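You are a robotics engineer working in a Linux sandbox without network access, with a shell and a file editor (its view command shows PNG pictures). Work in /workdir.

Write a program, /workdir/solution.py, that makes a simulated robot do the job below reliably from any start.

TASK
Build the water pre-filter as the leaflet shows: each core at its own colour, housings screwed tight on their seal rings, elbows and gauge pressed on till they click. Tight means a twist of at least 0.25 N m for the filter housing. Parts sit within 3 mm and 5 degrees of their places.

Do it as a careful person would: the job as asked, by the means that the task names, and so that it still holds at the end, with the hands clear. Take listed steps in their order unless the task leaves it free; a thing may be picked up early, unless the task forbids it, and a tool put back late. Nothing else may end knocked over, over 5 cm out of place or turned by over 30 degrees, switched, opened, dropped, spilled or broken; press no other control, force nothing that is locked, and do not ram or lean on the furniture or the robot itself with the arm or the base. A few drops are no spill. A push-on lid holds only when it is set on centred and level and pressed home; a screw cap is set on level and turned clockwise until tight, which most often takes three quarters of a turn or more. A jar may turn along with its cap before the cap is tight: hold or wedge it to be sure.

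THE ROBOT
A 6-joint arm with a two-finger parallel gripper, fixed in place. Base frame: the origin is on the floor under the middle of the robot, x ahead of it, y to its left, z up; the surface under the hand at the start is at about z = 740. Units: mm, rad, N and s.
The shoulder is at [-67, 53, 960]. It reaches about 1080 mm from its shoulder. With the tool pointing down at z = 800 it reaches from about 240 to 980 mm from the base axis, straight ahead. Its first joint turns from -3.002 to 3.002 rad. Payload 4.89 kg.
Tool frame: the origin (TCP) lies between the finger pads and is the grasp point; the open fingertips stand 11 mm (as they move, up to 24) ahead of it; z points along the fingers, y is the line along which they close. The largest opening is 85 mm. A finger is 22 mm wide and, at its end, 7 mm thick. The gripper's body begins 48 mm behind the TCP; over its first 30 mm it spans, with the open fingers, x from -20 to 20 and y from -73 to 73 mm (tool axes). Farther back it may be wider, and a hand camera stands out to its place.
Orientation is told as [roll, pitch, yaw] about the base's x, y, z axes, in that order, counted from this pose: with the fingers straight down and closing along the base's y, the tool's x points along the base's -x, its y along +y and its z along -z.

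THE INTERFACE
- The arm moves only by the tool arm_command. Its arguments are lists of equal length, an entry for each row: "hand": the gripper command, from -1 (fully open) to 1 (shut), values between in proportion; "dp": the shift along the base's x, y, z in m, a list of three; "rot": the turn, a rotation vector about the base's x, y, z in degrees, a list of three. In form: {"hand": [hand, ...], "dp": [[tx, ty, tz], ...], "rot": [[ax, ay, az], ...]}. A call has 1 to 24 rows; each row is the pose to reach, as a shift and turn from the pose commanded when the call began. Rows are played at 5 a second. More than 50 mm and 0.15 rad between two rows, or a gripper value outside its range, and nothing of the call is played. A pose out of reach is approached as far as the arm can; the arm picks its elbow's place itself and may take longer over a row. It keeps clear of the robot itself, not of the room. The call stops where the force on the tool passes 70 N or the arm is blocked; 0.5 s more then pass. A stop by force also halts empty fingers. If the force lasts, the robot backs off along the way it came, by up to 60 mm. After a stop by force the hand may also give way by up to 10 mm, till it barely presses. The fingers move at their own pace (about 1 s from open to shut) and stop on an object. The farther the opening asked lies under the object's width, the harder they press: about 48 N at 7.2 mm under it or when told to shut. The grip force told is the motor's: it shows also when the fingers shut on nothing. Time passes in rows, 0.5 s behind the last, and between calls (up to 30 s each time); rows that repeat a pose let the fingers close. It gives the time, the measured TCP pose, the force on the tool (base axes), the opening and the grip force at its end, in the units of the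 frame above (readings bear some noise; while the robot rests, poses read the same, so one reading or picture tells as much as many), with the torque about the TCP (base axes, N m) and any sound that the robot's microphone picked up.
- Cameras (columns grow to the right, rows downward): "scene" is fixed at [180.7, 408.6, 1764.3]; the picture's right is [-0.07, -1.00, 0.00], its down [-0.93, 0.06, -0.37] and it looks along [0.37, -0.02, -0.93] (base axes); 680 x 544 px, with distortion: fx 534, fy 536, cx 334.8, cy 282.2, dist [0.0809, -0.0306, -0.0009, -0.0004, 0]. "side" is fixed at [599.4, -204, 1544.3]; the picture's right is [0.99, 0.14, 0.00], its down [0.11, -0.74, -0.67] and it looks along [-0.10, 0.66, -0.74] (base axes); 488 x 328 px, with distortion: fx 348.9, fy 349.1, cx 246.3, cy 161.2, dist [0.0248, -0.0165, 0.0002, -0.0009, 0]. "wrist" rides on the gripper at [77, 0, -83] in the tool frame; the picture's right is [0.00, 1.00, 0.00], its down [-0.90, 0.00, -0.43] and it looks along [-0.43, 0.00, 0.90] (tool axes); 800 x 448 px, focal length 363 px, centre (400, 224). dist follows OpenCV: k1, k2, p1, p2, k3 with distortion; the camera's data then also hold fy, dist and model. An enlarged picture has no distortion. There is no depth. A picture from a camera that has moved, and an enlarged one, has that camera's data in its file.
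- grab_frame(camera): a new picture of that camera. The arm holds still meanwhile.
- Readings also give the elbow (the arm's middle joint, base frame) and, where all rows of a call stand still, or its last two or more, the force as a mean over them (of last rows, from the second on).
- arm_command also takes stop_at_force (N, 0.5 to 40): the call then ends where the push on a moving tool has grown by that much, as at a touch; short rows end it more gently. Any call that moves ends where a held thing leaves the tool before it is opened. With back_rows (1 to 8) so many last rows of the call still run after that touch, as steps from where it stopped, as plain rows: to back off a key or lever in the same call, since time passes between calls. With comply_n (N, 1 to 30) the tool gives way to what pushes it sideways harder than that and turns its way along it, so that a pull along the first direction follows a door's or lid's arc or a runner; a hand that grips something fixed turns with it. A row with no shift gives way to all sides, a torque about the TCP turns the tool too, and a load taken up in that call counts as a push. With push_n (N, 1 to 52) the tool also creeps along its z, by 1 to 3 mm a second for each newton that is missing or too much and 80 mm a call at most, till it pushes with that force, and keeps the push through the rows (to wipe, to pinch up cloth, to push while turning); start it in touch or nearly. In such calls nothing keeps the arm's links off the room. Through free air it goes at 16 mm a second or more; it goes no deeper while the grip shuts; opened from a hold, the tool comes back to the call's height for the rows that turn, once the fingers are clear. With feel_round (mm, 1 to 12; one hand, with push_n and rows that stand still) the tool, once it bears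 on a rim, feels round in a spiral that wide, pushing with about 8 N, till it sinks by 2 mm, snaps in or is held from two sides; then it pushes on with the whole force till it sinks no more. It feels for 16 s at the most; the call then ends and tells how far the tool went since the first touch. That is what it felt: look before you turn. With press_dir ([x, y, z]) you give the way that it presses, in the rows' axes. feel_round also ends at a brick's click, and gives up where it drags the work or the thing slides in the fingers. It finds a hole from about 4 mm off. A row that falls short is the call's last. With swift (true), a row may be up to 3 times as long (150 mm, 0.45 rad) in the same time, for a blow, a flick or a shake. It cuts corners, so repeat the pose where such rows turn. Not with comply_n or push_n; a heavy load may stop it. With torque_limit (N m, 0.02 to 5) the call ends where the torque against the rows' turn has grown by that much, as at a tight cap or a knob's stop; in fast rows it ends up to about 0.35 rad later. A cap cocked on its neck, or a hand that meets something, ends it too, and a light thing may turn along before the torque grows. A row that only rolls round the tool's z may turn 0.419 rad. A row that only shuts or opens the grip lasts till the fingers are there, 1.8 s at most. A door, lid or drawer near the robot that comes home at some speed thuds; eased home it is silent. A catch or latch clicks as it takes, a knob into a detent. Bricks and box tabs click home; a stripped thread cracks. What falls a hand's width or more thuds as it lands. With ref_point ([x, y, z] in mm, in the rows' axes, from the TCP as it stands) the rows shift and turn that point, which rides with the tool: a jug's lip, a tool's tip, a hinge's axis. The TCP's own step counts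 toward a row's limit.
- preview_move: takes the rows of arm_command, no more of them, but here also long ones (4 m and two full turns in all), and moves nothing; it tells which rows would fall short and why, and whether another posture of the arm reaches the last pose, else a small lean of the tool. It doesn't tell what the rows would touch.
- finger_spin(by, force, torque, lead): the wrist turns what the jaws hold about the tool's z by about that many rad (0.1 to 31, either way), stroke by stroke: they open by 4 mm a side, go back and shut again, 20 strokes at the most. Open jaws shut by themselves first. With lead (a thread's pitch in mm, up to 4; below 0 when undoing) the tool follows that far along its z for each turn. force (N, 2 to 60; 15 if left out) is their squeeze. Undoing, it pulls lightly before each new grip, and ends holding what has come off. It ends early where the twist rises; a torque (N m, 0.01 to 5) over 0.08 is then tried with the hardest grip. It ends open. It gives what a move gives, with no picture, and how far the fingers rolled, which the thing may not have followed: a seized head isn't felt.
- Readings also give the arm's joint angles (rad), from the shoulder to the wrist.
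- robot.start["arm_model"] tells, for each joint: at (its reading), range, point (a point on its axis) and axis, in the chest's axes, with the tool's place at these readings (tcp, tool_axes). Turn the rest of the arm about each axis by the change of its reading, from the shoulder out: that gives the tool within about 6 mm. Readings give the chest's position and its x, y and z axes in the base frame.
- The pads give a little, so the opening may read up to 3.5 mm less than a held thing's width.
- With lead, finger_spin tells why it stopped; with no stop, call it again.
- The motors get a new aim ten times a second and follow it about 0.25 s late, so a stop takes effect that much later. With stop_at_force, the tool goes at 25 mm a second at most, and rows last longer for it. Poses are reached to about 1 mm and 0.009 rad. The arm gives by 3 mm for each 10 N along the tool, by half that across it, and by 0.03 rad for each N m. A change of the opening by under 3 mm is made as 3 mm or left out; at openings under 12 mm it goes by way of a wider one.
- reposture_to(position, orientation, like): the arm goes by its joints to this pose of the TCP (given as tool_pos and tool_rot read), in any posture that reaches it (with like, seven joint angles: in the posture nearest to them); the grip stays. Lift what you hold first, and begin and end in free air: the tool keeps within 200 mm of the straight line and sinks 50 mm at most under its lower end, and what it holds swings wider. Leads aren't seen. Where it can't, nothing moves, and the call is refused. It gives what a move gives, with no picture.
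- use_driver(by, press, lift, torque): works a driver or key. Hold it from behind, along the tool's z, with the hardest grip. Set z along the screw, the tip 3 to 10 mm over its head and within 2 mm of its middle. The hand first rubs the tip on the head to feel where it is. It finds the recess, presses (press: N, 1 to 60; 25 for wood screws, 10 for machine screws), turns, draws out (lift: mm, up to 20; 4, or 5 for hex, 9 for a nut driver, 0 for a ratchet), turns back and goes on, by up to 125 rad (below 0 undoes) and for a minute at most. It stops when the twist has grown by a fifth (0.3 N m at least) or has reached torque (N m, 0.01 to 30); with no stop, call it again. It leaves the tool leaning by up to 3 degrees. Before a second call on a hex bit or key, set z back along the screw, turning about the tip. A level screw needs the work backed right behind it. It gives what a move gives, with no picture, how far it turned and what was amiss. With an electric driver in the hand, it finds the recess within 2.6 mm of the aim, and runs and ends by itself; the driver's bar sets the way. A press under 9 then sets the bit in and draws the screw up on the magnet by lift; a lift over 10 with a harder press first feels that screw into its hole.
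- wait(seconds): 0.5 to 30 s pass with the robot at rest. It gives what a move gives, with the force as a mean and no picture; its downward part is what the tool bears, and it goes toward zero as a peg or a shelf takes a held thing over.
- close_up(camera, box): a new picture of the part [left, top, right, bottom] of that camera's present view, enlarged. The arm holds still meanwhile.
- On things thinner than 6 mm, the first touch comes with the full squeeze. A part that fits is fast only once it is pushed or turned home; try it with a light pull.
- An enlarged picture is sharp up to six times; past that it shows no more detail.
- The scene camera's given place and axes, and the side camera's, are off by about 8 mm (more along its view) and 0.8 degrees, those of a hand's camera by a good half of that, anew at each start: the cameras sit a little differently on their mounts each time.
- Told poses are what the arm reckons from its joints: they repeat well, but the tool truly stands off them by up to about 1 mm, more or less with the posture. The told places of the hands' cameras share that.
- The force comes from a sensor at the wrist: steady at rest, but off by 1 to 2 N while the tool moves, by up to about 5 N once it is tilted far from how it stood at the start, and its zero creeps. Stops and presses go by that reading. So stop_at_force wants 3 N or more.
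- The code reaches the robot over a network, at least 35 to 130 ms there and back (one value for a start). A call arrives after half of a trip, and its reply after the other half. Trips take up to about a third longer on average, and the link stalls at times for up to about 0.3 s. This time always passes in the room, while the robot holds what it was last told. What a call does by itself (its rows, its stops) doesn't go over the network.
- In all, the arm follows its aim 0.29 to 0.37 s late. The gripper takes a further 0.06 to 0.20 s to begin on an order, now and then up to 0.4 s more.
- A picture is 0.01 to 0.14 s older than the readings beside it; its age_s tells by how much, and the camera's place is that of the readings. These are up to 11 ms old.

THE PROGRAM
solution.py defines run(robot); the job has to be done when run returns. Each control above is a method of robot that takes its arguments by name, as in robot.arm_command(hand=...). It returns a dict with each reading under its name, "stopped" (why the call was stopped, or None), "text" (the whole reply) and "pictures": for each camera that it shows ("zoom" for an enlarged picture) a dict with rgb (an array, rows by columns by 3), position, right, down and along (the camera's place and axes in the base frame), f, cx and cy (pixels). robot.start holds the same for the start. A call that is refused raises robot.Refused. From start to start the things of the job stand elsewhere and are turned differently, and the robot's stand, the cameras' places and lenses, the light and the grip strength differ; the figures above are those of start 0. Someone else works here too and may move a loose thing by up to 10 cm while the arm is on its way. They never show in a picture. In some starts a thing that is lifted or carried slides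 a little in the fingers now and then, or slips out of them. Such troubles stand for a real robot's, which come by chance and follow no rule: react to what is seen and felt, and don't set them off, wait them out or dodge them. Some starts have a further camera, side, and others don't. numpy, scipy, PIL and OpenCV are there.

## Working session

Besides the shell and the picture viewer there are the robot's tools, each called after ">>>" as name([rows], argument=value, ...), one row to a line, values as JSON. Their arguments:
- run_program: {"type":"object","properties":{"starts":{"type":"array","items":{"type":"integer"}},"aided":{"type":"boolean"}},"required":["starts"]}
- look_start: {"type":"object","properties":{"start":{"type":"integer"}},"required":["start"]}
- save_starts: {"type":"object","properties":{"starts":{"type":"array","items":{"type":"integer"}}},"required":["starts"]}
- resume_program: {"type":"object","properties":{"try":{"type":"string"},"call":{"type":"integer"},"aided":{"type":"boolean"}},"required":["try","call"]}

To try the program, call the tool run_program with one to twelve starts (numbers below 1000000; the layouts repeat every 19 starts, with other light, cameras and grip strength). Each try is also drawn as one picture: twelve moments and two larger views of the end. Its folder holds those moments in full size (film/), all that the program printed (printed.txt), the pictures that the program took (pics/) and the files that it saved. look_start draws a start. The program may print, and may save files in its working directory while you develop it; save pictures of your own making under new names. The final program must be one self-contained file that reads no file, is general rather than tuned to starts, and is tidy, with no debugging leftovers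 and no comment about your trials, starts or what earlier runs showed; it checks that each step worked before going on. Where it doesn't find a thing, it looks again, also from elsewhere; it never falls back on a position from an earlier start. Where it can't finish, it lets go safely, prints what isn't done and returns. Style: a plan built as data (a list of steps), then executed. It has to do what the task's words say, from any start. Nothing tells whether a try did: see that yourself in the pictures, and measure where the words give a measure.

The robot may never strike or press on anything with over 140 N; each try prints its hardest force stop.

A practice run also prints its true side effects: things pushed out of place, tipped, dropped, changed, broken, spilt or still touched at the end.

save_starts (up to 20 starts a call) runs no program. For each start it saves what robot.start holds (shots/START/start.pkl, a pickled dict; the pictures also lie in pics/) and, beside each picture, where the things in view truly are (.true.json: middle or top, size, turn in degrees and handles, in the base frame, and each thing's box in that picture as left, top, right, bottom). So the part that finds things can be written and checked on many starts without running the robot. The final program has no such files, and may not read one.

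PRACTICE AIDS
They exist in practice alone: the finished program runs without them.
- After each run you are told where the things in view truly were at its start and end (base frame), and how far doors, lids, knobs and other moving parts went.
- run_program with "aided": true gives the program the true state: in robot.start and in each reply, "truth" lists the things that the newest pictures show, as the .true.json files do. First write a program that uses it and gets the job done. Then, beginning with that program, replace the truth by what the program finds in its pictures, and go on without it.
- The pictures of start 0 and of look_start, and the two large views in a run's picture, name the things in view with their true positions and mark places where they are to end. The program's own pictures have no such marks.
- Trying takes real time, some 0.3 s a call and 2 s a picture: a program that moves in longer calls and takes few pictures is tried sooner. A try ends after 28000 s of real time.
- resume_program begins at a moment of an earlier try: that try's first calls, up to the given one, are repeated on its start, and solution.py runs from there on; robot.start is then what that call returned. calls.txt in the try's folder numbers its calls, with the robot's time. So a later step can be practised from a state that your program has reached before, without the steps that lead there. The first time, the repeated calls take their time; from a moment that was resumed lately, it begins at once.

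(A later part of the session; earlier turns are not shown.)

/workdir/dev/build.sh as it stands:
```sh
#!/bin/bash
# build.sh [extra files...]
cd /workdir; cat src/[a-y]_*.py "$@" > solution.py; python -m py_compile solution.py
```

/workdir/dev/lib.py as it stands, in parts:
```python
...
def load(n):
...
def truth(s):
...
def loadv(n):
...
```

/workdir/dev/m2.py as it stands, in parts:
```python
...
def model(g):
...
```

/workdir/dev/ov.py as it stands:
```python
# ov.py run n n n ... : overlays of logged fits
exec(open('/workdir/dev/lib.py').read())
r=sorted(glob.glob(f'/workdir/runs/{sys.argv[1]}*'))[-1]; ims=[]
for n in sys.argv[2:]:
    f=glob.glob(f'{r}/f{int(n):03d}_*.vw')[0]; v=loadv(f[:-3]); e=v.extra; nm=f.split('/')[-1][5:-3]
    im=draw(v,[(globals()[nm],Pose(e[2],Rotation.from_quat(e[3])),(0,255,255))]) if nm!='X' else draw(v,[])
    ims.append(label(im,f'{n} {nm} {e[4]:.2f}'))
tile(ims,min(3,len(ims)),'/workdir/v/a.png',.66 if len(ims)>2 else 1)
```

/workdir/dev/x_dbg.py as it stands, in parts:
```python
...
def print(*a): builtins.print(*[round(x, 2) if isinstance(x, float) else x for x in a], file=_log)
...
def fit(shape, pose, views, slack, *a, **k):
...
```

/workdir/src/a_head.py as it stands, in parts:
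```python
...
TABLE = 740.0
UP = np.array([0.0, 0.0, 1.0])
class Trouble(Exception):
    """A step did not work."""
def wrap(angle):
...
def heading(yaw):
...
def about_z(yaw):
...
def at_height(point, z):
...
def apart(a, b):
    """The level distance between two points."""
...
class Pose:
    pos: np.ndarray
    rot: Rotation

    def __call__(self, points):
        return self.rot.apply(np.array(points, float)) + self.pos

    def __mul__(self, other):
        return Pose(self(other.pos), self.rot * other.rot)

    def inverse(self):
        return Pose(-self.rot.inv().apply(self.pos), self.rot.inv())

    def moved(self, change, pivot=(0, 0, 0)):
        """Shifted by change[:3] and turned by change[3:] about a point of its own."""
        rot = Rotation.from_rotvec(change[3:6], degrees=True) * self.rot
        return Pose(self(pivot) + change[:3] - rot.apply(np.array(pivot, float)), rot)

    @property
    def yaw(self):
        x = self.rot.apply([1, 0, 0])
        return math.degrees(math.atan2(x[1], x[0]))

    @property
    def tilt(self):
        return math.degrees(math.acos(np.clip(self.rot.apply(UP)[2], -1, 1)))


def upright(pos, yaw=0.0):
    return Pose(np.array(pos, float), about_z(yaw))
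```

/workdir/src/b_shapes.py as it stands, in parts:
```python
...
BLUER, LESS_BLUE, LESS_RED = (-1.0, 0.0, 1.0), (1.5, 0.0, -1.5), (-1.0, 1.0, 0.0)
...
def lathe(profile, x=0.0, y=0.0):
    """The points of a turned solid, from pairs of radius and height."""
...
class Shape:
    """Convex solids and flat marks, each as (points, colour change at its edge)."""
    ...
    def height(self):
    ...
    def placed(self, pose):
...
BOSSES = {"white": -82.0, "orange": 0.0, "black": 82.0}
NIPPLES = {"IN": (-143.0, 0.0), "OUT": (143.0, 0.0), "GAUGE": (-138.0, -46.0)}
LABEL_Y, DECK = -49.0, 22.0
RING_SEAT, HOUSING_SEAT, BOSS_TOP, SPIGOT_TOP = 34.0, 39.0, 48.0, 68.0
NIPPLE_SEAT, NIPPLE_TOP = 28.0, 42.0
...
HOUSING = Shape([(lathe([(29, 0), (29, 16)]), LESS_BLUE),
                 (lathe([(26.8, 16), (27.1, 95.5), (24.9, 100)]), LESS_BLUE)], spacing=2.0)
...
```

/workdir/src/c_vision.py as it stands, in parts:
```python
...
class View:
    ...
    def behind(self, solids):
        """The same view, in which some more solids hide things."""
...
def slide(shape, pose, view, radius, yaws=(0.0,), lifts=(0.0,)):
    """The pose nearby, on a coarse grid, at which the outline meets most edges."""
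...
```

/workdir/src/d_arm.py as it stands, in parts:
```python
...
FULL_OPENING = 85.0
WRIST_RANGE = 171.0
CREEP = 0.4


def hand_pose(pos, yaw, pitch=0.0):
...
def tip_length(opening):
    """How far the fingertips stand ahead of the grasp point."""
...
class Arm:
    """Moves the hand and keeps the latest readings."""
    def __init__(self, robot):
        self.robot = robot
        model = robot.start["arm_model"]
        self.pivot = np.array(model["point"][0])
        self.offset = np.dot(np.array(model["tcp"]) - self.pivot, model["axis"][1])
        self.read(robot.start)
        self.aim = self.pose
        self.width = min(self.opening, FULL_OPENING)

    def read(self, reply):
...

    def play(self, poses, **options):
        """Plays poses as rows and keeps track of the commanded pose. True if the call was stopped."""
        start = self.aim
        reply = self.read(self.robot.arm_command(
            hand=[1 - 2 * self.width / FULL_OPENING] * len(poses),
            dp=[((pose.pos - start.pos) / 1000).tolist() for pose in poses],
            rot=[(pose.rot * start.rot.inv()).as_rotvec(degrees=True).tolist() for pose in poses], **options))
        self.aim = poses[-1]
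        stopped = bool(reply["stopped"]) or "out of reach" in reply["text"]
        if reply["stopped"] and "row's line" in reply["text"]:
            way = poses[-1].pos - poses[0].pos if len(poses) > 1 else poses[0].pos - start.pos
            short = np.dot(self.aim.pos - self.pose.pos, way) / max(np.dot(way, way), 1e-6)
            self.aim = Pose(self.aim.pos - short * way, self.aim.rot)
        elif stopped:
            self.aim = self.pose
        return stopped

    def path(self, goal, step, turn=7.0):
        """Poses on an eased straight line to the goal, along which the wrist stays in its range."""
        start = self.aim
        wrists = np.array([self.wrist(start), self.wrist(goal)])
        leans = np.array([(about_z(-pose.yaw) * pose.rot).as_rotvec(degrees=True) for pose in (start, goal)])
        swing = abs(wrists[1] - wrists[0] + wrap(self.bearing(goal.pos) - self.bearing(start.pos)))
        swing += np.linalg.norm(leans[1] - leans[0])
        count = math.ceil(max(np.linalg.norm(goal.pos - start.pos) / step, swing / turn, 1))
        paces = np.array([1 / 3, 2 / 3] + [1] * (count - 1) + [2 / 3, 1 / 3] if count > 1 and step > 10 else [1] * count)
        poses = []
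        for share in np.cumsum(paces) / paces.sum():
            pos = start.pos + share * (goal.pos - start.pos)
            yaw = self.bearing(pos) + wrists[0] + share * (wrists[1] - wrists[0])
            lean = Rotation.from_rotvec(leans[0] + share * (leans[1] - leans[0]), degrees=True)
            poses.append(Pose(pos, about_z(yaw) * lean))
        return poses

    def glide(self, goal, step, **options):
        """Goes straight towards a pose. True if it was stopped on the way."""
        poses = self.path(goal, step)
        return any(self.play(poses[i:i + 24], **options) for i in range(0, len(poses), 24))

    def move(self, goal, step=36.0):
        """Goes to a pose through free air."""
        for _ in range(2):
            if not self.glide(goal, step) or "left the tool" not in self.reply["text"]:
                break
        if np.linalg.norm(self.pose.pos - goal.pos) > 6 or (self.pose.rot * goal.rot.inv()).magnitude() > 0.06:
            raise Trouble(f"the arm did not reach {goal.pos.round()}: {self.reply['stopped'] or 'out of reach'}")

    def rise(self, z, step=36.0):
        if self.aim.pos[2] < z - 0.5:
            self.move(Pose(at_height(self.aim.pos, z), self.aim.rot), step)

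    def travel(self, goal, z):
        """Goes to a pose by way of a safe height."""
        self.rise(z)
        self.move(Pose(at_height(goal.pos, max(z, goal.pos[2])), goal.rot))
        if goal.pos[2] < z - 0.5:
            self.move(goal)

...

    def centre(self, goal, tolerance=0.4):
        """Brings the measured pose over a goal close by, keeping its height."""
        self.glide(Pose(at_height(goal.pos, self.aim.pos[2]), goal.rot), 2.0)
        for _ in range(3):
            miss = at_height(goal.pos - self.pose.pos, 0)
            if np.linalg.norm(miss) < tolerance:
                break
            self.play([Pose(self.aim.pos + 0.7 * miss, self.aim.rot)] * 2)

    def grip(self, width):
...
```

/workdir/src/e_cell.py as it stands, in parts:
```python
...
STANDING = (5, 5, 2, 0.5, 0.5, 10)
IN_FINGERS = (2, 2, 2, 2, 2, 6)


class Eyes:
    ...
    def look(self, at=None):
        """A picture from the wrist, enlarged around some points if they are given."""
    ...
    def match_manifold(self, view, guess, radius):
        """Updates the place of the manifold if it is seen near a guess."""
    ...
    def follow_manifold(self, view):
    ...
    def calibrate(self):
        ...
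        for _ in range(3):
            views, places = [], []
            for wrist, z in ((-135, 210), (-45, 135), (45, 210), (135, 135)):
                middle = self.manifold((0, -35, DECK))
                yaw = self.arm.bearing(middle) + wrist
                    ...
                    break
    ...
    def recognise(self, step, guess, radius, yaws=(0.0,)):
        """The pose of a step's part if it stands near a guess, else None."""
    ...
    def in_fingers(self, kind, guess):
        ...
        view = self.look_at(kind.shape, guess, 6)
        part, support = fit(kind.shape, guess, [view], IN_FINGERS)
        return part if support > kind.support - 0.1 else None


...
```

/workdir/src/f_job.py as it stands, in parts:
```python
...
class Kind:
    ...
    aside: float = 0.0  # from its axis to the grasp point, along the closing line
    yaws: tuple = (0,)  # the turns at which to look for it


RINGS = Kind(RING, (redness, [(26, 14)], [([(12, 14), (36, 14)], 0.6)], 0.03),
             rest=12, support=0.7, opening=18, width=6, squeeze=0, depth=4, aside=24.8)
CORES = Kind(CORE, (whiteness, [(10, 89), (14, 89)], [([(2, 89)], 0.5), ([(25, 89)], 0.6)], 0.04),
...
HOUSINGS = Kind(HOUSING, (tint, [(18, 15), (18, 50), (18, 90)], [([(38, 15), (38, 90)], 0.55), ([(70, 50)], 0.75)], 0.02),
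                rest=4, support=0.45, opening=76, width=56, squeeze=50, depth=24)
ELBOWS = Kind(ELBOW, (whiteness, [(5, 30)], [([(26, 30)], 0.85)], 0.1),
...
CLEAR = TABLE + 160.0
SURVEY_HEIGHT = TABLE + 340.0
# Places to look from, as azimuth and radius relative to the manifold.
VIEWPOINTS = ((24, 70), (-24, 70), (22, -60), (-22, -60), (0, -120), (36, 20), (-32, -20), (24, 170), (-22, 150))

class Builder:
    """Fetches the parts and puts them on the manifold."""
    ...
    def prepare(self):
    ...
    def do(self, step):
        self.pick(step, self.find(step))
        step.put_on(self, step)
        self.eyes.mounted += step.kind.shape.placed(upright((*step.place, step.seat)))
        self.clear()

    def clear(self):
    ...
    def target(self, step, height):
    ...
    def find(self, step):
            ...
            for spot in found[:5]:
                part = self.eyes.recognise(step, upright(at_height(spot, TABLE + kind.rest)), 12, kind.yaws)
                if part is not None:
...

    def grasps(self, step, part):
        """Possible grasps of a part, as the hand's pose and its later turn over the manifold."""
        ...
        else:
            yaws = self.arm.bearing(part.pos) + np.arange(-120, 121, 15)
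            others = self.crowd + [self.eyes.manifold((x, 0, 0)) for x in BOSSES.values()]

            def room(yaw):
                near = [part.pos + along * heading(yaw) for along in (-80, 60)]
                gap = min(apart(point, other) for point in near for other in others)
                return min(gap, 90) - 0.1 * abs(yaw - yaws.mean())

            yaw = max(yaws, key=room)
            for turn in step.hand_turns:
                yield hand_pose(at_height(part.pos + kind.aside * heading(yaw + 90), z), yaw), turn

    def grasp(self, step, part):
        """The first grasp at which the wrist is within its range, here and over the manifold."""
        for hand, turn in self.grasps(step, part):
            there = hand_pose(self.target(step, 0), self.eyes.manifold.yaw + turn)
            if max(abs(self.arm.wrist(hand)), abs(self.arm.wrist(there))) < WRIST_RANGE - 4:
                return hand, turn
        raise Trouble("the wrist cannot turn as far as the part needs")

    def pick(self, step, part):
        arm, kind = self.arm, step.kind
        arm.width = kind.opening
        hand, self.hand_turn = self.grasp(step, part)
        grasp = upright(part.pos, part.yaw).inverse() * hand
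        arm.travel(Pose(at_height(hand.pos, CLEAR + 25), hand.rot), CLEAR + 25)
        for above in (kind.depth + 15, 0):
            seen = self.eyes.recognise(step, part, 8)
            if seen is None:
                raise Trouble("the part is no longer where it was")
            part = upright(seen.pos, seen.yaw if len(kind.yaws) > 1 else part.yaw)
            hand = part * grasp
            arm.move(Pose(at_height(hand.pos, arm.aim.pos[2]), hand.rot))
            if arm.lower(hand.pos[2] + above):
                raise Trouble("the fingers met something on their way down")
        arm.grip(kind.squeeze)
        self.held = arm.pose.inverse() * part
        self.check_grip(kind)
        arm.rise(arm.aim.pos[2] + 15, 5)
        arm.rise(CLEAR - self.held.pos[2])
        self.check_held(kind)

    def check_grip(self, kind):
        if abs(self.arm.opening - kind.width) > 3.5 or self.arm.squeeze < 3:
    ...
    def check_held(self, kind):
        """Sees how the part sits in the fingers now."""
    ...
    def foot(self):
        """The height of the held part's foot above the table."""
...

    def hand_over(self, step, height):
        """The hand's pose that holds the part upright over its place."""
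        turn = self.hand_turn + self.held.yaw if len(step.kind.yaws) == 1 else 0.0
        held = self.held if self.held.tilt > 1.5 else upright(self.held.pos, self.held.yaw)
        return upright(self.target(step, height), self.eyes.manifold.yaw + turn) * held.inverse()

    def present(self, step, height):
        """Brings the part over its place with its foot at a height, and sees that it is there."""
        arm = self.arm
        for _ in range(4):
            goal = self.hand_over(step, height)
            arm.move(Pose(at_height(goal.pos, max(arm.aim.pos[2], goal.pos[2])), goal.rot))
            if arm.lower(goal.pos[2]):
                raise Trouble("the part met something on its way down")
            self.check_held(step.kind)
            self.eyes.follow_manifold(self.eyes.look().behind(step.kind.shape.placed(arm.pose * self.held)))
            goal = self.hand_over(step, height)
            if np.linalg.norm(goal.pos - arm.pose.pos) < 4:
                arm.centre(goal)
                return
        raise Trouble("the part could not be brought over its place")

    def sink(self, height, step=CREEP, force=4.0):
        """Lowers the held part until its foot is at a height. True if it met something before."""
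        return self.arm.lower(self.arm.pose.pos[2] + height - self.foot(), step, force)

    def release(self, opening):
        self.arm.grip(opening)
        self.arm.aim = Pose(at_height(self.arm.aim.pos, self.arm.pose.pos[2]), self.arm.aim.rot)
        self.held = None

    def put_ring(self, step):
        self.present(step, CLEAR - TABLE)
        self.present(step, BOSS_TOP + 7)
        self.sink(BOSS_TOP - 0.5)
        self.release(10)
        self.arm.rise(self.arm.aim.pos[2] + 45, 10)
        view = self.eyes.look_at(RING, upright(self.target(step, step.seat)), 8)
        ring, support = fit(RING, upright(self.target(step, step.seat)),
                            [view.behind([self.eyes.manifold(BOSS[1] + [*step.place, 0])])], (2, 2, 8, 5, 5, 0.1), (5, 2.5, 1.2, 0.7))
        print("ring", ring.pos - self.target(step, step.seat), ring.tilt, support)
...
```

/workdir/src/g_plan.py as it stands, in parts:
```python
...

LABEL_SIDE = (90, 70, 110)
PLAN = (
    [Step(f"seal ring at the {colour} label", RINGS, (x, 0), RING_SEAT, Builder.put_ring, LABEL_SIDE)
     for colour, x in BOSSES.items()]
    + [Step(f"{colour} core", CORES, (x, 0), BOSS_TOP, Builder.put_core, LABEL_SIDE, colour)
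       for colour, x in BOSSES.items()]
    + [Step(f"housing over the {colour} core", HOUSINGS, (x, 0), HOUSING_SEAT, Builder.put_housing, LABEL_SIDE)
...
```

```bash
cd /workdir && cut -c1-200 runs/015_start7/log.txt | awk 'NR>=50 && NR<=125' | grep -v 'match_man\|in_fing'; echo; sed -n '36,57p' runs/015_start17/log.txt | cut -c1-170; python - <<'E'
import pickle
for s in (0,17): 
    st=pickle.load(open(f'/workdir/shots/{s}/start.pkl','rb')); print(st['arm_model'], st['chest position'])
E
```

```text
   f034_CORE recognise sup 1.00 [280.16 772.37 743.33] d [ 0.06 -0.17 -0.67] yaw 0.7 tilt 0.1
   f035_CORE recognise sup 0.28 [783.84 854.2  744.74] d [-0.44 -1.71  0.74] yaw -8.8 tilt 0.4
   f036_CORE recognise sup 0.25 [735.89 895.41 743.83] d [ 0.61  2.5  -0.17] yaw -1.5 tilt 0.1
   f037_CORE recognise sup 0.99 [328.83 717.77 743.25] d [ 0.04  0.55 -0.75] yaw 2.5 tilt 0.0
   f038_CORE recognise sup 0.31 [682.22 639.59 744.53] d [-0.75 -1.47  0.53] yaw 1.7 tilt 0.2
   f039_CORE recognise sup 0.37 [688.34 649.9  744.47] d [-0.63 -0.16  0.47] yaw 3.5 tilt 0.2
   f040_CORE recognise sup 0.97 [223.48 824.8  743.27] d [ 0.14  0.56 -0.73] yaw 0.3 tilt 0.2
   f041_CORE recognise sup 1.00 [232.41 827.2  743.71] d [0.93 0.4  0.44] yaw 0.5 tilt 0.1
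   f042_CORE recognise sup 0.97 [232.25 827.   743.64] d [-0.16 -0.19 -0.07] yaw 1.1 tilt 0.1
  held [  0.46  -0.14 -77.68] [  0.02   0.25 -54.39] op 34.7 15.7
  held [  0.38  -0.1  -77.54] [  0.03   0.23 -54.76] op 34.7 15.9
  held [  0.38  -0.08 -77.61] [  0.02   0.29 -55.03] op 34.7 16.1
  # 163 stopped in row 11: the force on the tool changed by as much as was ask heard None [461.3, 568.5, 865.0] F [-0.1, -0.8, 0.8] op 34.7
core foot 47.39
== orange core t 264.3 call 165
   f048_CORE recognise sup 0.99 [325.67 715.17 742.94] d [-0.29  1.1  -1.06] yaw 4.0 tilt 0.1
   f049_CORE recognise sup 0.97 [274.62 770.27 742.98] d [-0.33  1.2  -1.02] yaw -0.5 tilt 0.1
   f050_CORE recognise sup 1.00 [282.11 771.38 743.5 ] d [-0.51 -0.23  0.52] yaw -2.8 tilt 0.2
   f051_CORE recognise sup 0.99 [282.25 771.35 743.65] d [ 0.14 -0.03  0.15] yaw -3.3 tilt 0.1
  held [ -0.06  -0.33 -78.29] [ -0.23   0.17 -51.77] op 35.5 22.5
  held [ -0.05  -0.31 -78.22] [ -0.2    0.13 -51.85] op 35.5 22.6
  held [ -0.13  -0.25 -78.21] [ -0.22   0.19 -52.7 ] op 35.5 23.0
  # 198 stopped in row 15: the force on the tool changed by as much as was ask heard None [425.4, 494.4, 865.3] F [0.3, -1.3, -0.4] op 35.5
core foot 47.09
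== black core t 320.0 call 200
   f057_CORE recognise sup 0.99 [325.31 714.84 742.92] d [ 0.5   1.14 -1.08] yaw 4.0 tilt 0.1
   f058_CORE recognise sup 0.99 [332.79 716.36 743.4 ] d [0.16 0.85 0.49] yaw 5.9 tilt 0.9
   f059_CORE recognise sup 1.00 [331.96 715.17 743.46] d [-0.16  0.15  0.05] yaw 4.6 tilt 0.2
  held [  0.84  -0.67 -78.2 ] [ -0.4   -0.12 -55.83] op 33.9 17.2
  held [  0.83  -0.64 -78.13] [ -0.37  -0.21 -58.35] op 33.9 17.2
  held [  0.7   -0.66 -78.03] [ -0.38  -0.19 -59.87] op 33.9 17.3
  # 230 stopped in row 12: the force on the tool changed by as much as was ask heard None [388.7, 421.5, 865.3] F [-0.1, -1.0, 0.8] op 33.9
core foot 47.28
== housing over the white core t 373.1 call 232
   f065_HOUSING recognise sup 0.33 [740.12 394.22 743.18] d [-1.57 -0.3  -0.82] yaw 0.6 tilt 0.1
   f066_HOUSING recognise sup 0.43 [598.   385.32 743.85] d [-0.68 -0.2  -0.15] yaw 3.7 tilt 0.2
   f067_HOUSING recognise sup 0.46 [727.68 292.62 744.17] d [-0.    0.1   0.17] yaw 10.1 tilt 0.2
   f068_HOUSING recognise sup 0.89 [733.27 282.73 744.72] d [ 0.25 -1.89  0.55] yaw 10.4 tilt 0.4
   f069_HOUSING recognise sup 0.81 [732.82 282.7  745.3 ] d [ 0.22 -0.03  0.59] yaw 11.9 tilt 0.8
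  held [  0.71   0.11 -94.55] [ 0.63 -2.49 -4.99] op 56.9 36.9
  held [  0.43   0.22 -94.02] [ 0.92 -2.66 -6.67] op 56.9 37.2
  held [  0.2   -0.04 -94.89] [ 0.44 -1.85 -6.72] op 56.9 37.4
  # 263 stopped in row 15: the force on the tool changed by as much as was ask heard None [464.2, 567.1, 885.6] F [0.4, -0.9, 0.6] op 56.9
housing foot 50.76
screw 20 5 49.21 0.05 None
screw 20 17 43.61 0.04 None
screw 6 24 40.01 0.04 None
screw 6 24 38.91 0.03 None
screw 6 9 38.41 0.05 None
screw 6 24 33.81 0.06 None
screw 6 24 32.61 0.04 None
  # 286 stopped in row 8: the torque grew by the amount asked; the commanded p heard None [463.1, 568.7, 866.7] F [2.1, 2.3, 0.1] op 56.6
screw 6 9 31.81 -0.13 stopped in row 8: the torque grew by the amount asked; the commanded pose is now the measured one
tighten 0.1 -106.11 -106.38
tighten 0.11 -106.4 -106.88
tighten 0.07 -106.68 -107.38

   f025_RING recognise sup 1.00 [198.58 686.99 752.54] d [-0.14 -0.16 -0.28] yaw 0.2 tilt 0.1
   f026_RING recognise sup 0.99 [198.43 687.01 752.11] d [-0.15  0.02 -0.43] yaw 0.9 tilt 0.0
   f027_RING in_fingers sup 0.95 [199.3  686.45 900.36] d [ 0.57 -0.01 -0.05] yaw -0.0 tilt 0.7
  held [ -0.69 -23.74 -24.54] [ -0.11  -0.58 -97.54] op 5.9 49.9
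   f028_RING in_fingers sup 0.97 [324.19 425.16 900.01] d [-0.28  0.21 -0.2 ] yaw -127.9 tilt 0.5
  held [ -0.63 -23.8  -24.67] [ -0.12  -0.64 -97.96] op 5.9 50.2
   f029_MANIFOLD match_manifold sup 0.90 [365.57 495.7  740.33] d [-0.07  0.04  0.33] yaw -120.2 tilt 0.1
   f030_RING in_fingers sup 0.99 [324.08 425.43 794.75] d [-0.44  0.51  0.01] yaw -128.3 tilt 0.6
  held [ -0.73 -23.79 -24.62] [ -0.13  -0.78 -98.33] op 5.9 49.8
   f031_MANIFOLD match_manifold sup 0.95 [365.62 495.7  739.88] d [ 0.05  0.   -0.12] yaw -120.2 tilt 0.0
  # 106 stopped in row 19: the force on the tool passed its limit at 70 N (the heard None [336.9, 445.0, 812.9] F [-0.3, 0.1, 1.0] op 5.9
   f032_RING put_ring sup 1.00 [324.39 424.52 774.01] d [-0.04 -0.28  0.01] yaw 0.0 tilt 1.1
ring [-0.04 -0.28  0.01] 1.09 1.0
== white core t 179.1 call 110
   f033_CORE recognise sup 1.00 [289.55 765.41 743.48] d [ 0.66  0.66 -0.52] yaw 0.3 tilt 0.1
   f034_CORE recognise sup 0.22 [709.87 938.51 744.61] d [0.22 0.93 0.61] yaw 0.7 tilt 0.2
   f035_CORE recognise sup 0.20 [681.51 882.17 743.84] d [-0.14 -0.41 -0.16] yaw 3.3 tilt 0.1
   f036_CORE recognise sup 0.97 [240.63 822.99 743.36] d [ 0.55  0.25 -0.64] yaw -1.1 tilt 0.0
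   f037_CORE recognise sup 0.95 [191.82 879.67 743.69] d [-0.26  0.94 -0.31] yaw 1.6 tilt 0.2
   f038_CORE recognise sup 1.00 [192.51 879.21 743.66] d [ 0.02  0.21 -0.03] yaw 3.0 tilt 0.0
   f039_CORE recognise sup 0.97 [192.76 879.53 743.59] d [ 0.25  0.32 -0.07] yaw 2.4 tilt 0.0
!! TROUBLE ('the arm did not reach [193. 880. 978.]: out of reach',) call 136
{'at': [1.1781, 0.07365, 0.0, 1.65108, 1.72456, 1.5708, 1.17792], 'range': [[-2.96706, 2.96706], [-1.65806, 1.95477], [0.0, 0.0], [0.03491, 2.86234], [-1.15192, 4.76475], [-2.96706, 2.96706], [-3.05433, 3.05433]], 'point': [[60.0, 0.0, 0.0], [-67.5, 52.8, 0.0], [-67.5, 52.8, 0.0], [65.5, 31.6, 423.8], [213.8, 389.5, 363.7], [96.4, 438.1, 363.7], [134.7, 530.4, 263.6]], 'axis': [[0.0, 0.0, 1.0], [-0.9239, 0.3827, 0.0], [0.0, 0.0, 0.0], [-0.9239, 0.3827, 0.0], [0.9239, -0.3827, 0.0], [-0.3827, -0.9239, 0.0003], [-0.0001, -0.0003, -1.0]], 'slides': [False, False, False, False, False, False, False], 'tcp': [134.7, 530.4, 121.6], 'tool_axes': [[-1.0, -0.0001, 0.0001], [-0.0001, 1.0, -0.0003], [-0.0001, -0.0003, -1.0]]} [-0.2, -0.3, 960.0]
{'at': [0.55205, 0.18117, 0.0, 1.63276, 1.81427, 1.57045, 0.5517], 'range': [[-2.96706, 2.96706], [-1.65806, 1.95477], [0.0, 0.0], [0.03491, 2.86234], [-1.15192, 4.76475], [-2.96706, 2.96706], [-3.05433, 3.05433]], 'point': [[60.0, 0.0, 0.0], [-12.4, 117.5, 0.0], [-12.4, 117.5, 0.0], [121.5, 46.1, 418.0], [445.5, 245.6, 323.7], [378.9, 353.8, 323.7], [464.1, 406.2, 223.7]], 'axis': [[0.0, 0.0, 1.0], [-0.5244, 0.8515, 0.0], [0.0, 0.0, 0.0], [-0.5244, 0.8515, 0.0], [0.5244, -0.8515, 0.0], [-0.8515, -0.5244, -0.0003], [0.0001, 0.0004, -1.0]], 'slides': [False, False, False, False, False, False, False], 'tcp': [464.1, 406.3, 81.7], 'tool_axes': [[-1.0, -0.0003, -0.0001], [-0.0003, 1.0, 0.0004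], [0.0001, 0.0004, -1.0]]} [0.0, -0.2, 960.1]
```

```bash
cd /workdir && python - <<'E'
exec(open('/workdir/dev/lib.py').read())
for s in range(38):
    st=pickle.load(open(f'/workdir/shots/{s}/start.pkl','rb')); m=st['arm_model']; P=np.array(m['point']); pv=P[0]
    T=truth(s)
    f=lambda k: round(max(apart(t['centre'],pv) for t in T if k in t['name'] and 'tray' not in t['name']))
    mm=[t for t in T if 'manif' in t['name']][0]; M=upright(mm['centre'],mm['yaw']); M.pos=at_height(M((0,10.7,0)),740)
    if s<19 or s==25: print(s,pv,np.linalg.norm(P[3]-P[2]).round(),[f(k) for k in ('ring','core','housing','elbow','gauge')],'boss',round(max(apart(M((x,0,0)),pv) for x in (-82,82))),'nip',round(max(apart(M((x,y,0)),pv) for x,y in NIPPLES.values())))
E
```

```text
0 [60.  0.  0.] 445.0 [676, 789, 821, 715, 653] boss 710 nip 766
1 [60.  0.  0.] 445.0 [784, 876, 851, 732, 682] boss 798 nip 851
2 [60.  0.  0.] 445.0 [806, 904, 896, 779, 727] boss 775 nip 848
3 [60.  0.  0.] 445.0 [765, 845, 727, 598, 561] boss 644 nip 703
4 [60.  0.  0.] 445.0 [813, 902, 825, 691, 658] boss 772 nip 825
5 [60.  0.  0.] 445.0 [863, 968, 874, 738, 708] boss 838 nip 899
6 [60.  0.  0.] 445.0 [790, 890, 851, 732, 682] boss 754 nip 810
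7 [60.  0.  0.] 445.0 [753, 846, 774, 654, 606] boss 696 nip 756
8 [60.  0.  0.] 445.0 [691, 782, 821, 715, 653] boss 718 nip 776
9 [60.  0.  0.] 445.0 [671, 779, 757, 645, 587] boss 623 nip 696
10 [60.  0.  0.] 445.0 [759, 860, 851, 732, 682] boss 715 nip 774
11 [60.  0.  0.] 445.0 [843, 936, 885, 756, 717] boss 771 nip 826
12 [60.  0.  0.] 445.0 [812, 909, 836, 711, 669] boss 754 nip 815
13 [60.  0.  0.] 445.0 [854, 937, 825, 691, 658] boss 799 nip 808
14 [60.  0.  0.] 445.0 [747, 865, 915, 800, 746] boss 722 nip 794
15 [60.  0.  0.] 445.0 [793, 907, 825, 691, 658] boss 735 nip 784
16 [60.  0.  0.] 445.0 [746, 843, 805, 694, 637] boss 728 nip 768
17 [60.  0.  0.] 445.0 [801, 888, 776, 645, 609] boss 663 nip 724
18 [60.  0.  0.] 445.0 [761, 847, 723, 591, 556] boss 619 nip 658
25 [60.  0.  0.] 445.0 [790, 890, 851, 732, 682] boss 754 nip 810
```

```bash
cd /workdir && python dev/ov.py 015_start7 65 66 67 75 76 69 70 71 73
```

```text
(no output)
```

View /workdir/v/a.png

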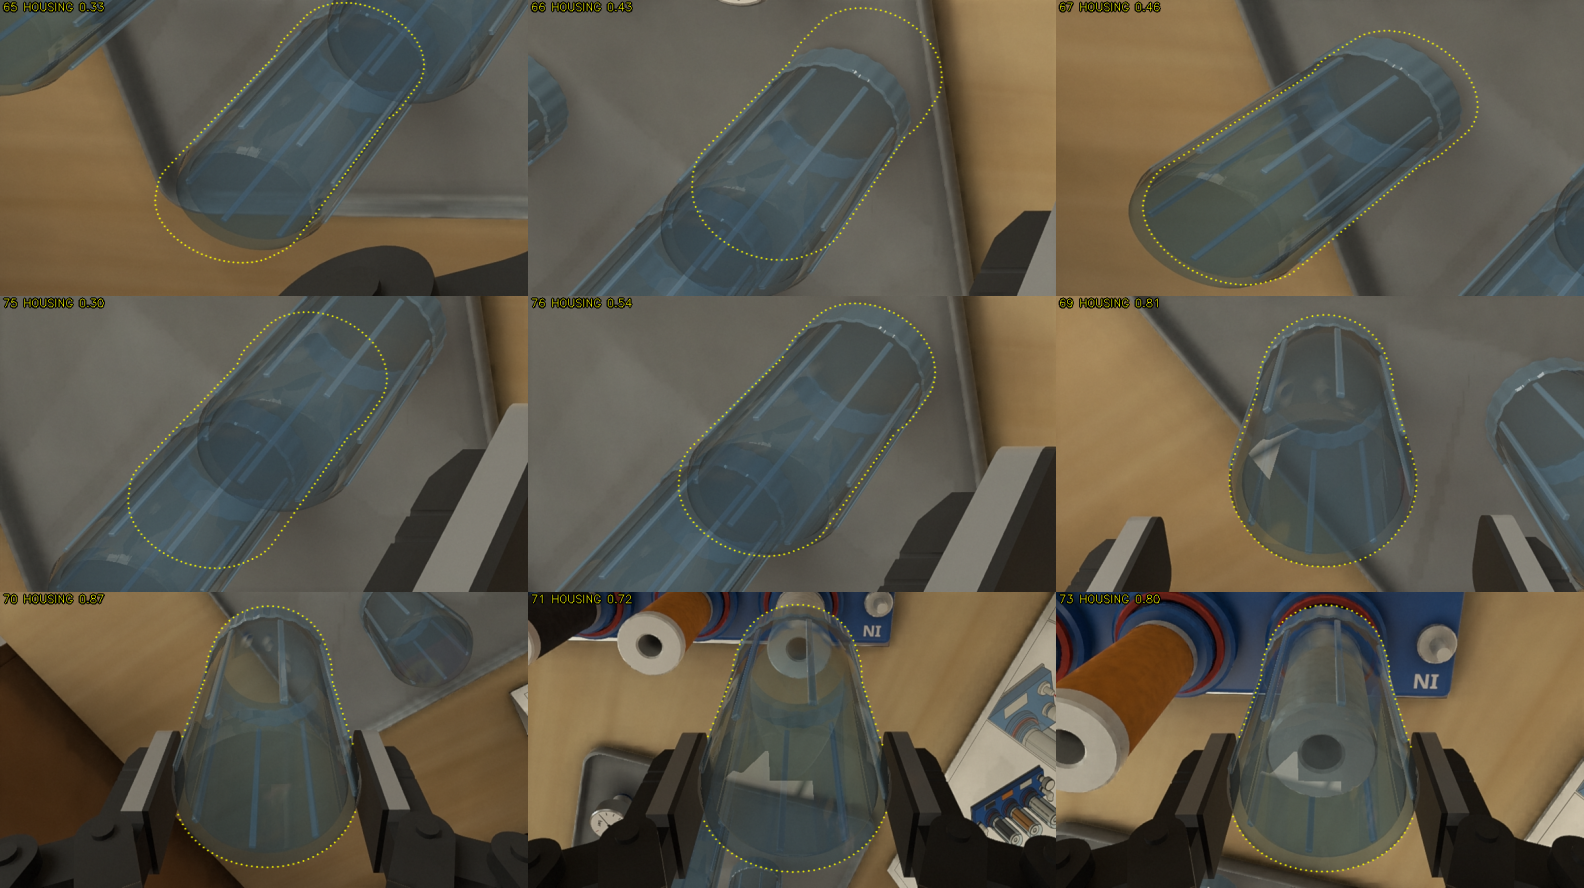

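```bash
cd /workdir && cat > dev/t11.py <<'E'
exec(open('/workdir/dev/lib.py').read())
def F(r,n):
    v=loadv(glob.glob(f'runs/{r}/f{n:03d}_*.vw')[0][:-3]); e=v.extra; return v,Pose(e[0],Rotation.from_quat(e[1])),Pose(e[2],Rotation.from_quat(e[3]))
for n in (65,66,67,75,76):
    v,P0,P=F('015_start7',n); Q,s=fit(HOUSING,slide(HOUSING,P0,v,30),[v],STANDING); print(n,Q.pos,round(s,2))
V=[(F('015_start7',n)[0],upright(F('015_start7',n)[2].pos)) for n in (68,69,77)]
for r in ('013_start17','014_start7'):
    for i in (0,1,2,3): v=loadv(f'runs/{r}/housing{i}'); V.append((v,fit(HOUSING,upright(*v.extra[:2]),[v],STANDING)[0]))
def mk(rc,hc,r1,h1,r2,top,ch=0): return Shape([(lathe([(rc-ch,0),(rc,ch),(rc,hc)]),LESS_BLUE),(lathe([(26.8,hc),(r1,h1),(r2,top)]),LESS_BLUE)],spacing=2)
for g in ((29,16,27.1,95.5,24.9,100),(29,16,27,95,24.9,99.5),(28.7,16,27,96,25,100),(28.7,14,27,96,24,101),(29,16,27,96,24,101),(28.7,16,26.8,96,24.5,100,.5),(29.3,16,27,96,25,100)):
    sh=mk(*g); R=[]
    for v,P in V:
        Q,s=fit(sh,upright(at_height(P.pos,744)),[v],(3,3,4,4,4,.1)); d=at_height(P.pos-v.origin,0); d/=np.linalg.norm(d)
        R.append((np.degrees(Q.rot.apply(UP)@d),Q.pos[2]-744,s))
    R=np.array(R); print(g,R.mean(0),R.std(0),R[:3,0])
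E
python dev/t11.py
```

```text
65 [727.81 399.02 744.21] 0.24
66 [621.46 388.95 746.3 ] 0.55
67 [738.47 289.54 741.38] 0.62
75 [673.4  390.5  746.61] 0.33
76 [621.14 389.04 746.25] 0.54
(29, 16, 27.1, 95.5, 24.9, 100) [-1.86  2.38  0.82] [1.33 1.34 0.06] [-0.94 -1.35 -0.72]
(29, 16, 27, 95, 24.9, 99.5) [-1.91  3.06  0.82] [1.33 1.29 0.06] [-1.05 -1.49 -0.73]
(28.7, 16, 27, 96, 25, 100) [-1.79  2.63  0.81] [1.34 1.36 0.06] [-0.79 -1.23 -0.58]
(28.7, 14, 27, 96, 24, 101) [-1.73  2.87  0.8 ] [1.38 1.34 0.05] [-0.61 -1.09 -0.47]
(29, 16, 27, 96, 24, 101) [-1.94  2.66  0.8 ] [1.4  1.32 0.05] [-0.69 -1.24 -0.62]
(28.7, 16, 26.8, 96, 24.5, 100, 0.5) [-1.8   3.58  0.81] [1.41 1.38 0.05] [-0.71 -1.2  -0.52]
(29.3, 16, 27, 96, 25, 100) [-2.21  2.18  0.8 ] [1.37 1.33 0.06] [-1.33 -1.66 -0.96]
```

```bash
cd /workdir && python - <<'E'
s=open('src/a_head.py').read()
i=s.index('    @property\n    def yaw'); j=s.index('def upright')
s=s[:i]+'''    def raised(self, by):
        return Pose(self.pos + by * UP, self.rot)

    def at(self, z):
        return Pose(at_height(self.pos, z), self.rot)

    @property
    def axis(self):
        return self.rot.apply(UP)

    @property
    def yaw(self):
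        """The turn about the vertical that, followed by the lean, gives the orientation."""
        _, _, z, w = self.rot.as_quat()
        return wrap(2 * math.degrees(math.atan2(z, w)))

    @property
    def lean(self):
        return self.rot * about_z(-self.yaw)

    @property
    def tilt(self):
        return math.degrees(self.lean.magnitude())


'''+s[j:]
open('src/a_head.py','w').write(s)

s=open('src/d_arm.py').read()
s=s.replace('''WRIST_RANGE = 171.0
''','''WRIST_RANGE = 171.0
ARM_SPAN, WRIST_LINK, HAND_LENGTH = 815.0, 100.0, 242.0
''')
s=s.replace('''        self.pivot = np.array(model["point"][0])
''','''        self.pivot = np.array(model["point"][0]) + robot.start["chest position"]
''').replace('''np.array(model["tcp"]) - self.pivot, model''','''np.subtract(model["tcp"], model["point"][0]), model''')
s=s.replace('''    def play(self''','''    def reaches(self, pose):
        wrist = pose((0, 0, HAND_LENGTH))
        link = np.cross(heading(self.bearing(wrist) + 90), pose.axis)
        return np.linalg.norm(wrist - WRIST_LINK * link / np.linalg.norm(link) - self.pivot) < ARM_SPAN

    def within_reach(self, pose):
        """The pose, with the hand leaning back towards the robot as far as is needed to reach it."""
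        back = Rotation.from_rotvec(-heading(self.bearing(pose.pos) + 90), degrees=True)
        while not self.reaches(pose) and pose.tilt < 35:
            pose = Pose(pose.pos, back * pose.rot)
        return pose

    def play(self''')
i=s.index('    def path'); j=s.index('    def centre')
s=s[:i]+'''    def path(self, goal, step, turn=7.0):
        """Poses on an eased straight line to the goal, along which the wrist stays in its range."""
        start = self.aim
        bearings = [self.bearing(pose.pos) for pose in (start, goal)]
        ends = np.array([[*pose.pos, self.wrist(pose), *about_z(-bearing).apply(pose.lean.as_rotvec(degrees=True))]
                         for pose, bearing in zip((start, goal), bearings)])
        way = ends[1] - ends[0]
        swing = abs(way[3] + wrap(bearings[1] - bearings[0])) + np.linalg.norm(way[4:])
        count = math.ceil(max(np.linalg.norm(way[:3]) / step, swing / turn, 1))
        paces = np.array([1 / 3, 2 / 3] + [1] * (count - 1) + [2 / 3, 1 / 3] if count > 1 and step > 10 else [1] * count)
        poses = []
        for row in ends[0] + np.outer(np.cumsum(paces) / paces.sum(), way):
            lean = Rotation.from_rotvec(row[4:], degrees=True)
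            poses.append(Pose(row[:3], about_z(self.bearing(row[:3])) * lean * about_z(row[3])))
        return poses

    def glide(self, goal, step, **options):
        """Goes straight towards a pose. True if it was stopped on the way."""
        poses = self.path(self.within_reach(goal), step)
        return any(self.play(poses[i:i + 24], **options) for i in range(0, len(poses), 24))

    def move(self, goal, step=36.0):
        """Goes to a pose through free air."""
        goal = self.within_reach(goal)
        for _ in range(2):
            if not self.glide(goal, step) or "left the tool" not in self.reply["text"]:
                break
        if np.linalg.norm(self.pose.pos - goal.pos) > 6 or (self.pose.rot * goal.rot.inv()).magnitude() > 0.06:
            raise Trouble(f"the arm did not reach {goal.pos.round()}: {self.reply['stopped'] or 'out of reach'}")

    def rise(self, z, step=36.0):
        if self.aim.pos[2] < z - 0.5:
            self.move(self.aim.at(z), step)

    def travel(self, goal, z):
        """Goes to a pose by way of a safe height."""
        self.rise(z)
        self.move(goal.at(max(z, goal.pos[2])))
        if goal.pos[2] < z - 0.5:
            self.move(goal)

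    def approach(self, goal):
        """Goes over a pose, then carefully down to it."""
        self.move(goal.at(max(self.aim.pos[2], goal.pos[2])))
        if self.aim.pos[2] > goal.pos[2] + 0.1 and self.glide(goal, 5.0, stop_at_force=5):
            raise Trouble("the hand met something on its way down")

    def lower(self, depth, step=CREEP, force=4.0):
        """Goes down by a depth unless something is felt. True if something was."""
        return depth > 0.05 and self.glide(self.aim.raised(-depth), step, stop_at_force=force)

'''+s[j:]
s=s.replace("self.glide(Pose(at_height(goal.pos, self.aim.pos[2]), goal.rot), 2.0)","self.glide(goal.at(self.aim.pos[2]), 2.0)")
open('src/d_arm.py','w').write(s)

s=open('src/e_cell.py').read()
s=s.replace('''for wrist, z in ((-135, 210), (-45, 135), (45, 210), (135, 135)):
                middle = self.manifold((0, -35, DECK))''','''for wrist, x, z in ((-135, -60, 210), (-45, 60, 150), (45, 60, 210), (135, -60, 150)):
                middle = self.manifold((x, -35, DECK))''')
s=s.replace("IN_FINGERS = (2, 2, 2, 2, 2, 6)\n","")
s=s.replace("[view], IN_FINGERS)","[view], (2, 2, 2, kind.sway, kind.sway, 6))")
open('src/e_cell.py','w').write(s)

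s=open('src/f_job.py').read()
s=s.replace('''    yaws: tuple = (0,)  # the turns at which to look for it
''','''    sway: float = 2.0   # how far a picture may correct its tilt in the fingers
    yaws: tuple = (0,)  # the turns at which to look for it
''').replace("squeeze=50, depth=24)","squeeze=50, depth=24, sway=0.1)").replace("squeeze=0, depth=4, aside=24.8","squeeze=0, depth=3.4, aside=24.8")
s=s.replace("TABLE + kind.rest)), 12, kind.yaws)","TABLE + kind.rest)), 9 + kind.shape.height / 7,\n                                           kind.yaws)")
i=s.index('            yaws = self.arm.bearing(part.pos)'); j=s.index('    def check_grip')
s=s[:i]+'''            others = self.crowd + [self.eyes.manifold((x, 0, 0)) for x in BOSSES.values()]

            def room(hand):
                gap = min(apart(hand((x, 0, 0)), other) for x in (-80, 60) for other in others)
                return min(gap, 90) - 0.1 * abs(self.arm.wrist(hand))

            for pitch in range(0, -30, -3):
                hands = [hand_pose(at_height(part.pos + kind.aside * heading(yaw + 90), z), yaw, pitch)
                         for yaw in self.arm.bearing(part.pos) + np.arange(-120, 121, 15)]
                for hand in sorted(hands, key=room, reverse=True):
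                    for turn in step.hand_turns:
                        yield hand, turn

    def grasp(self, step, part):
        """The first grasp that the arm can lift from, with the wrist in its range here and over the manifold."""
        arm = self.arm
        for hand, turn in self.grasps(step, part):
            there = hand_pose(self.target(step, 0), self.eyes.manifold.yaw + turn)
            wrist = max(abs(arm.wrist(hand)), abs(arm.wrist(there))) + hand.tilt / 2
            if wrist < WRIST_RANGE - 2 and arm.reaches(hand.raised(LIFT)):
                return hand, turn
        raise Trouble("the part is out of reach")

    def pick(self, step, part):
        arm, kind = self.arm, step.kind
        arm.width = kind.opening
        part = upright(part.pos, part.yaw)
        hand, self.hand_turn = self.grasp(step, part)
        grasp = part.inverse() * hand
        arm.travel(hand.at(CLEAR + 25), CLEAR + 25)
        for radius, above in ((14, kind.depth + 15), (6, 0)):
            seen = self.eyes.recognise(step, part, radius)
            if seen is None:
                raise Trouble("the part is no longer where it was")
            part = upright(seen.pos, seen.yaw if len(kind.yaws) > 1 else part.yaw)
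            arm.approach((part * grasp).raised(above))
        arm.grip(kind.squeeze)
        self.held = arm.pose.inverse() * part
        self.check_grip(kind)
        arm.rise(arm.aim.pos[2] + LIFT, 8)
        arm.rise(CLEAR - self.held.pos[2])
        self.check_held(kind)

'''+s[j:]
s=s.replace("SURVEY_HEIGHT = TABLE + 340.0\n","SURVEY_HEIGHT = TABLE + 340.0\nLIFT = 40.0\n")
i=s.index('    def hand_over'); j=s.index('    def release')
s=s[:i]+'''    def hand_over(self, step, height):
        """The hand's pose that holds the part upright over its place."""
        turn = self.hand_turn + self.held.yaw if len(step.kind.yaws) == 1 else 0.0
        return upright(self.target(step, height), self.eyes.manifold.yaw + turn) * self.held.inverse()

    def carry(self, step):
        """Takes the part over the manifold, and looks where that is now."""
        arm = self.arm
        for _ in range(3):
            place = self.target(step, 0)
            over = self.hand_over(step, CLEAR - TABLE)
            arm.move(hand_pose(over.pos, over.yaw))
            self.check_held(step.kind)
            self.eyes.follow_manifold(self.look_past(step.kind))
            if apart(place, self.target(step, 0)) < 15:
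                return
        raise Trouble("the manifold does not stay in its place")

    def look_past(self, kind):
        return self.eyes.look().behind(kind.shape.placed(self.arm.pose * self.held))

    def present(self, step, height):
        """Brings the part over its place with its foot at a height, and sees that it is there."""
        arm = self.arm
        for _ in range(3):
            arm.approach(self.hand_over(step, height))
            self.check_held(step.kind)
            if not self.eyes.match_manifold(self.look_past(step.kind), self.eyes.manifold, 3):
                raise Trouble("the manifold is no longer where it was")
            goal = self.hand_over(step, height)
            if np.linalg.norm(goal.pos - arm.pose.pos) < 4:
                arm.centre(goal)
                return
        raise Trouble("the part could not be brought over its place")

    def sink(self, height, step=CREEP, force=4.0):
        """Lowers the held part until its foot is at a height. True if it met something before."""
        return self.arm.lower(self.foot() - height, step, force)

'''+s[j:]
s=s.replace("        self.present(step, CLEAR - TABLE)\n","")
s=s.replace("        step.put_on(self, step)\n","        self.carry(step)\n        step.put_on(self, step)\n")
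s=s.replace("        self.sink(BOSS_TOP - 0.5)\n","        self.arm.lower(self.arm.pose.pos[2] - tip_length(0) - (TABLE + BOSS_TOP + 1.3))\n")
open('src/f_job.py','w').write(s)
s=open('src/g_plan.py').read()
s=s.replace("(90, 70, 110)","(90, 65, 115)")
open('src/g_plan.py','w').write(s)
E
cat > dev/x_a.py <<'E'
def xrun(robot):
    arm = Arm(robot); print(arm.pose.pos, arm.pose.yaw, arm.wrist(arm.pose), arm.opening, robot.start['ft_torque'])
    arm.width = 50
    for i in range(40):
        arm.play([Pose(arm.aim.pos, about_z(-1.0*k) * arm.aim.rot) for k in (1, 2, 2, 2)])
        print(i, arm.twist, arm.pose.yaw, arm.aim.yaw, arm.force, arm.reply.get('mean torque'))
        if arm.twist > 0.9 or arm.wrist(arm.aim) < -171: break
    print(arm.reply['text'])
    arm.grip(68); arm.rise(950)
E
dev/build.sh dev/x_dbg.py dev/x_a.py
```

```text
(no output)
```

>>> resume_program(try="015_start7", call=286)

```text
start 7: the program ran to its end; ended at 516 s after 10 calls; force stops 0; side effects: none; picture: runs/016_start7/film.png
truly, at the start (base frame, mm): filter manifold middle [415.0, 500.0, 774.0], turned -116.0 degrees; seal ring middle [143.0, 748.0, 754.0], turned -48.0 degrees; white filter core middle [232.0, 828.0, 786.0], turned -48.0 degrees; seal ring middle [193.0, 692.0, 754.0], turned -48.0 degrees; orange filter core middle [282.0, 772.0, 786.0], turned -48.0 degrees; seal ring middle [243.0, 636.0, 754.0], turned -48.0 degrees; black filter core middle [332.0, 716.0, 786.0], turned -48.0 degrees; filter housing middle [623.0, 385.0, 794.0], turned -42.0 degrees; filter housing middle [729.0, 390.0, 794.0], turned -42.0 degrees; filter housing middle [734.0, 284.0, 794.0], turned -42.0 degrees; elbow fitting middle [632.0, 261.0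, 761.0], turned -42.0 degrees; elbow fitting middle [676.0, 221.0, 761.0], turned -42.0 degrees; pressure gauge middle [578.0, 314.0, 762.0], turned -42.0 degrees
truly, at the end (base frame, mm): filter manifold middle [416.0, 500.0, 774.0], turned -116.0 degrees; seal ring middle [390.0, 422.0, 776.0], turned -146.0 degrees; white filter core middle [463.0, 568.0, 830.0], turned -129.0 degrees; seal ring middle [425.0, 495.0, 776.0], turned -147.0 degrees; orange filter core middle [425.0, 495.0, 830.0], turned -123.0 degrees; seal ring middle [462.0, 569.0, 776.0], turned -137.0 degrees; black filter core middle [389.0, 421.0, 830.0], turned -133.0 degrees; filter housing middle [623.0, 385.0, 794.0], turned -42.0 degrees; filter housing middle [729.0, 390.0, 794.0], turned -42.0 degrees; filter housing middle [462.0, 568.0, 829.0], turned -103.0 degrees; elbow fitting middle [632.0, 261.0, 761.0], turned -42.0 degrees; elbow fitting middle [676.0, 221.0, 761.0], turned -42.0 degrees; pressure gauge middle [578.0, 314.0, 762.0], turned -42.0 degrees; pre-filter leaflet middle [701.0, 742.0, 873.0], turned -45.0 degrees; filter core tray middle [267.0, 759.0, 748.0], turned -48.0 degrees; filter housing tray middle [695.0, 353.0, 748.0], turned -42.0 degrees
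```

```bash
cd /workdir && cat runs/016_start7/log.txt | cut -c1-200; grep -n '' runs/015_start7/calls.txt | sed -n '262,290p' | cut -c1-100 | head -5
```

```text
[462.8 568.6 866.7] -105.88 -149.48 56.6 [0.09, -0.05, -0.13]
0 0.19 -107.43 -107.88 [ 1.5  -0.64  0.95] None
1 0.29 -108.98 -109.88 [ 4.28  1.53 -0.09] None
2 -0.02 -111.44 -111.88 [3.52 2.82 0.17] None
3 0.4 -112.93 -113.88 [2.79 3.28 0.05] None
4 0.62 -114.31 -115.88 [ 2.92  3.04 -0.08] None
5 0.89 -116.08 -117.88 [3.96 2.98 0.21] None
6 0.9 -117.92 -119.88 [3.62 1.53 0.29] None
7 1.32 -119.63 -121.88 [ 4.14  0.04 -0.03] None
clock: 512.6
tool_pos: [463.1, 568.5, 866.8]
tool_rot: [0.003, 0.003, -2.088]
ft_force: [3.9, 0.8, -0.4]
mean force: [4.14, 0.04, -0.03]
ft_torque: [0.19, 0.1, 1.32]
opening: 55.8
grasp_force: 33.9
joint angles: [0.761, 0.614, 0.0, 1.487, 2.107, 1.573, 2.848]
elbow: [232.9, 173.9, 1306.8]
joints allow a turn about the tool's z of: [0.175, -5.934]
chest position: [0.0, -0.1, 960.0]
chest axes: [[1.0, 0.0, -0.0001], [0.0, 1.0, 0.0], [0.0001, 0.0, 1.0]]
262:262 414.1 s arm_command
263:263 417.6 s arm_command
264:264 419.4 s arm_command
265:265 421.1 s arm_command
266:266 426.7 s arm_command
```

```bash
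cd /workdir && cat > dev/x_a.py <<'E'
def put(self, step):
    arm = self.arm
    self.present(step, NIPPLE_TOP + 9)
    print('miss', (arm.pose * self.held).pos - self.target(step, 51), 'call', _calls[0])
    r = self.sink(NIPPLE_SEAT - 3)
    print('touch', r, self.foot(), arm.force, 'call', _calls[0])
    for i in range(30):
        arm.play([arm.aim.raised(-d) for d in (0.5, 1, 1, 1)])
        print('  press', self.foot(), arm.aim.pos[2] - arm.pose.pos[2], arm.force, arm.reply['ft_torque'], arm.reply.get('heard'))
        if arm.reply.get('heard') or arm.force[2] > 44 or self.foot() < 20: break
    try: self.check_held(step.kind)
    except Trouble: pass
    print('foot', self.foot())
    self.release(step.kind.opening)
def xrun(robot):
    b = Builder(robot); b.prepare()
    for step in PLAN[9:]:
        step.put_on = put
        if step.name == 'elbow at OUT': step.hand_turns = (200, 160)
        try: b.do(step)
        except Trouble: b.arm.grip(60); b.clear()
E
dev/build.sh dev/x_dbg.py dev/x_a.py
```

```text
(no output)
```

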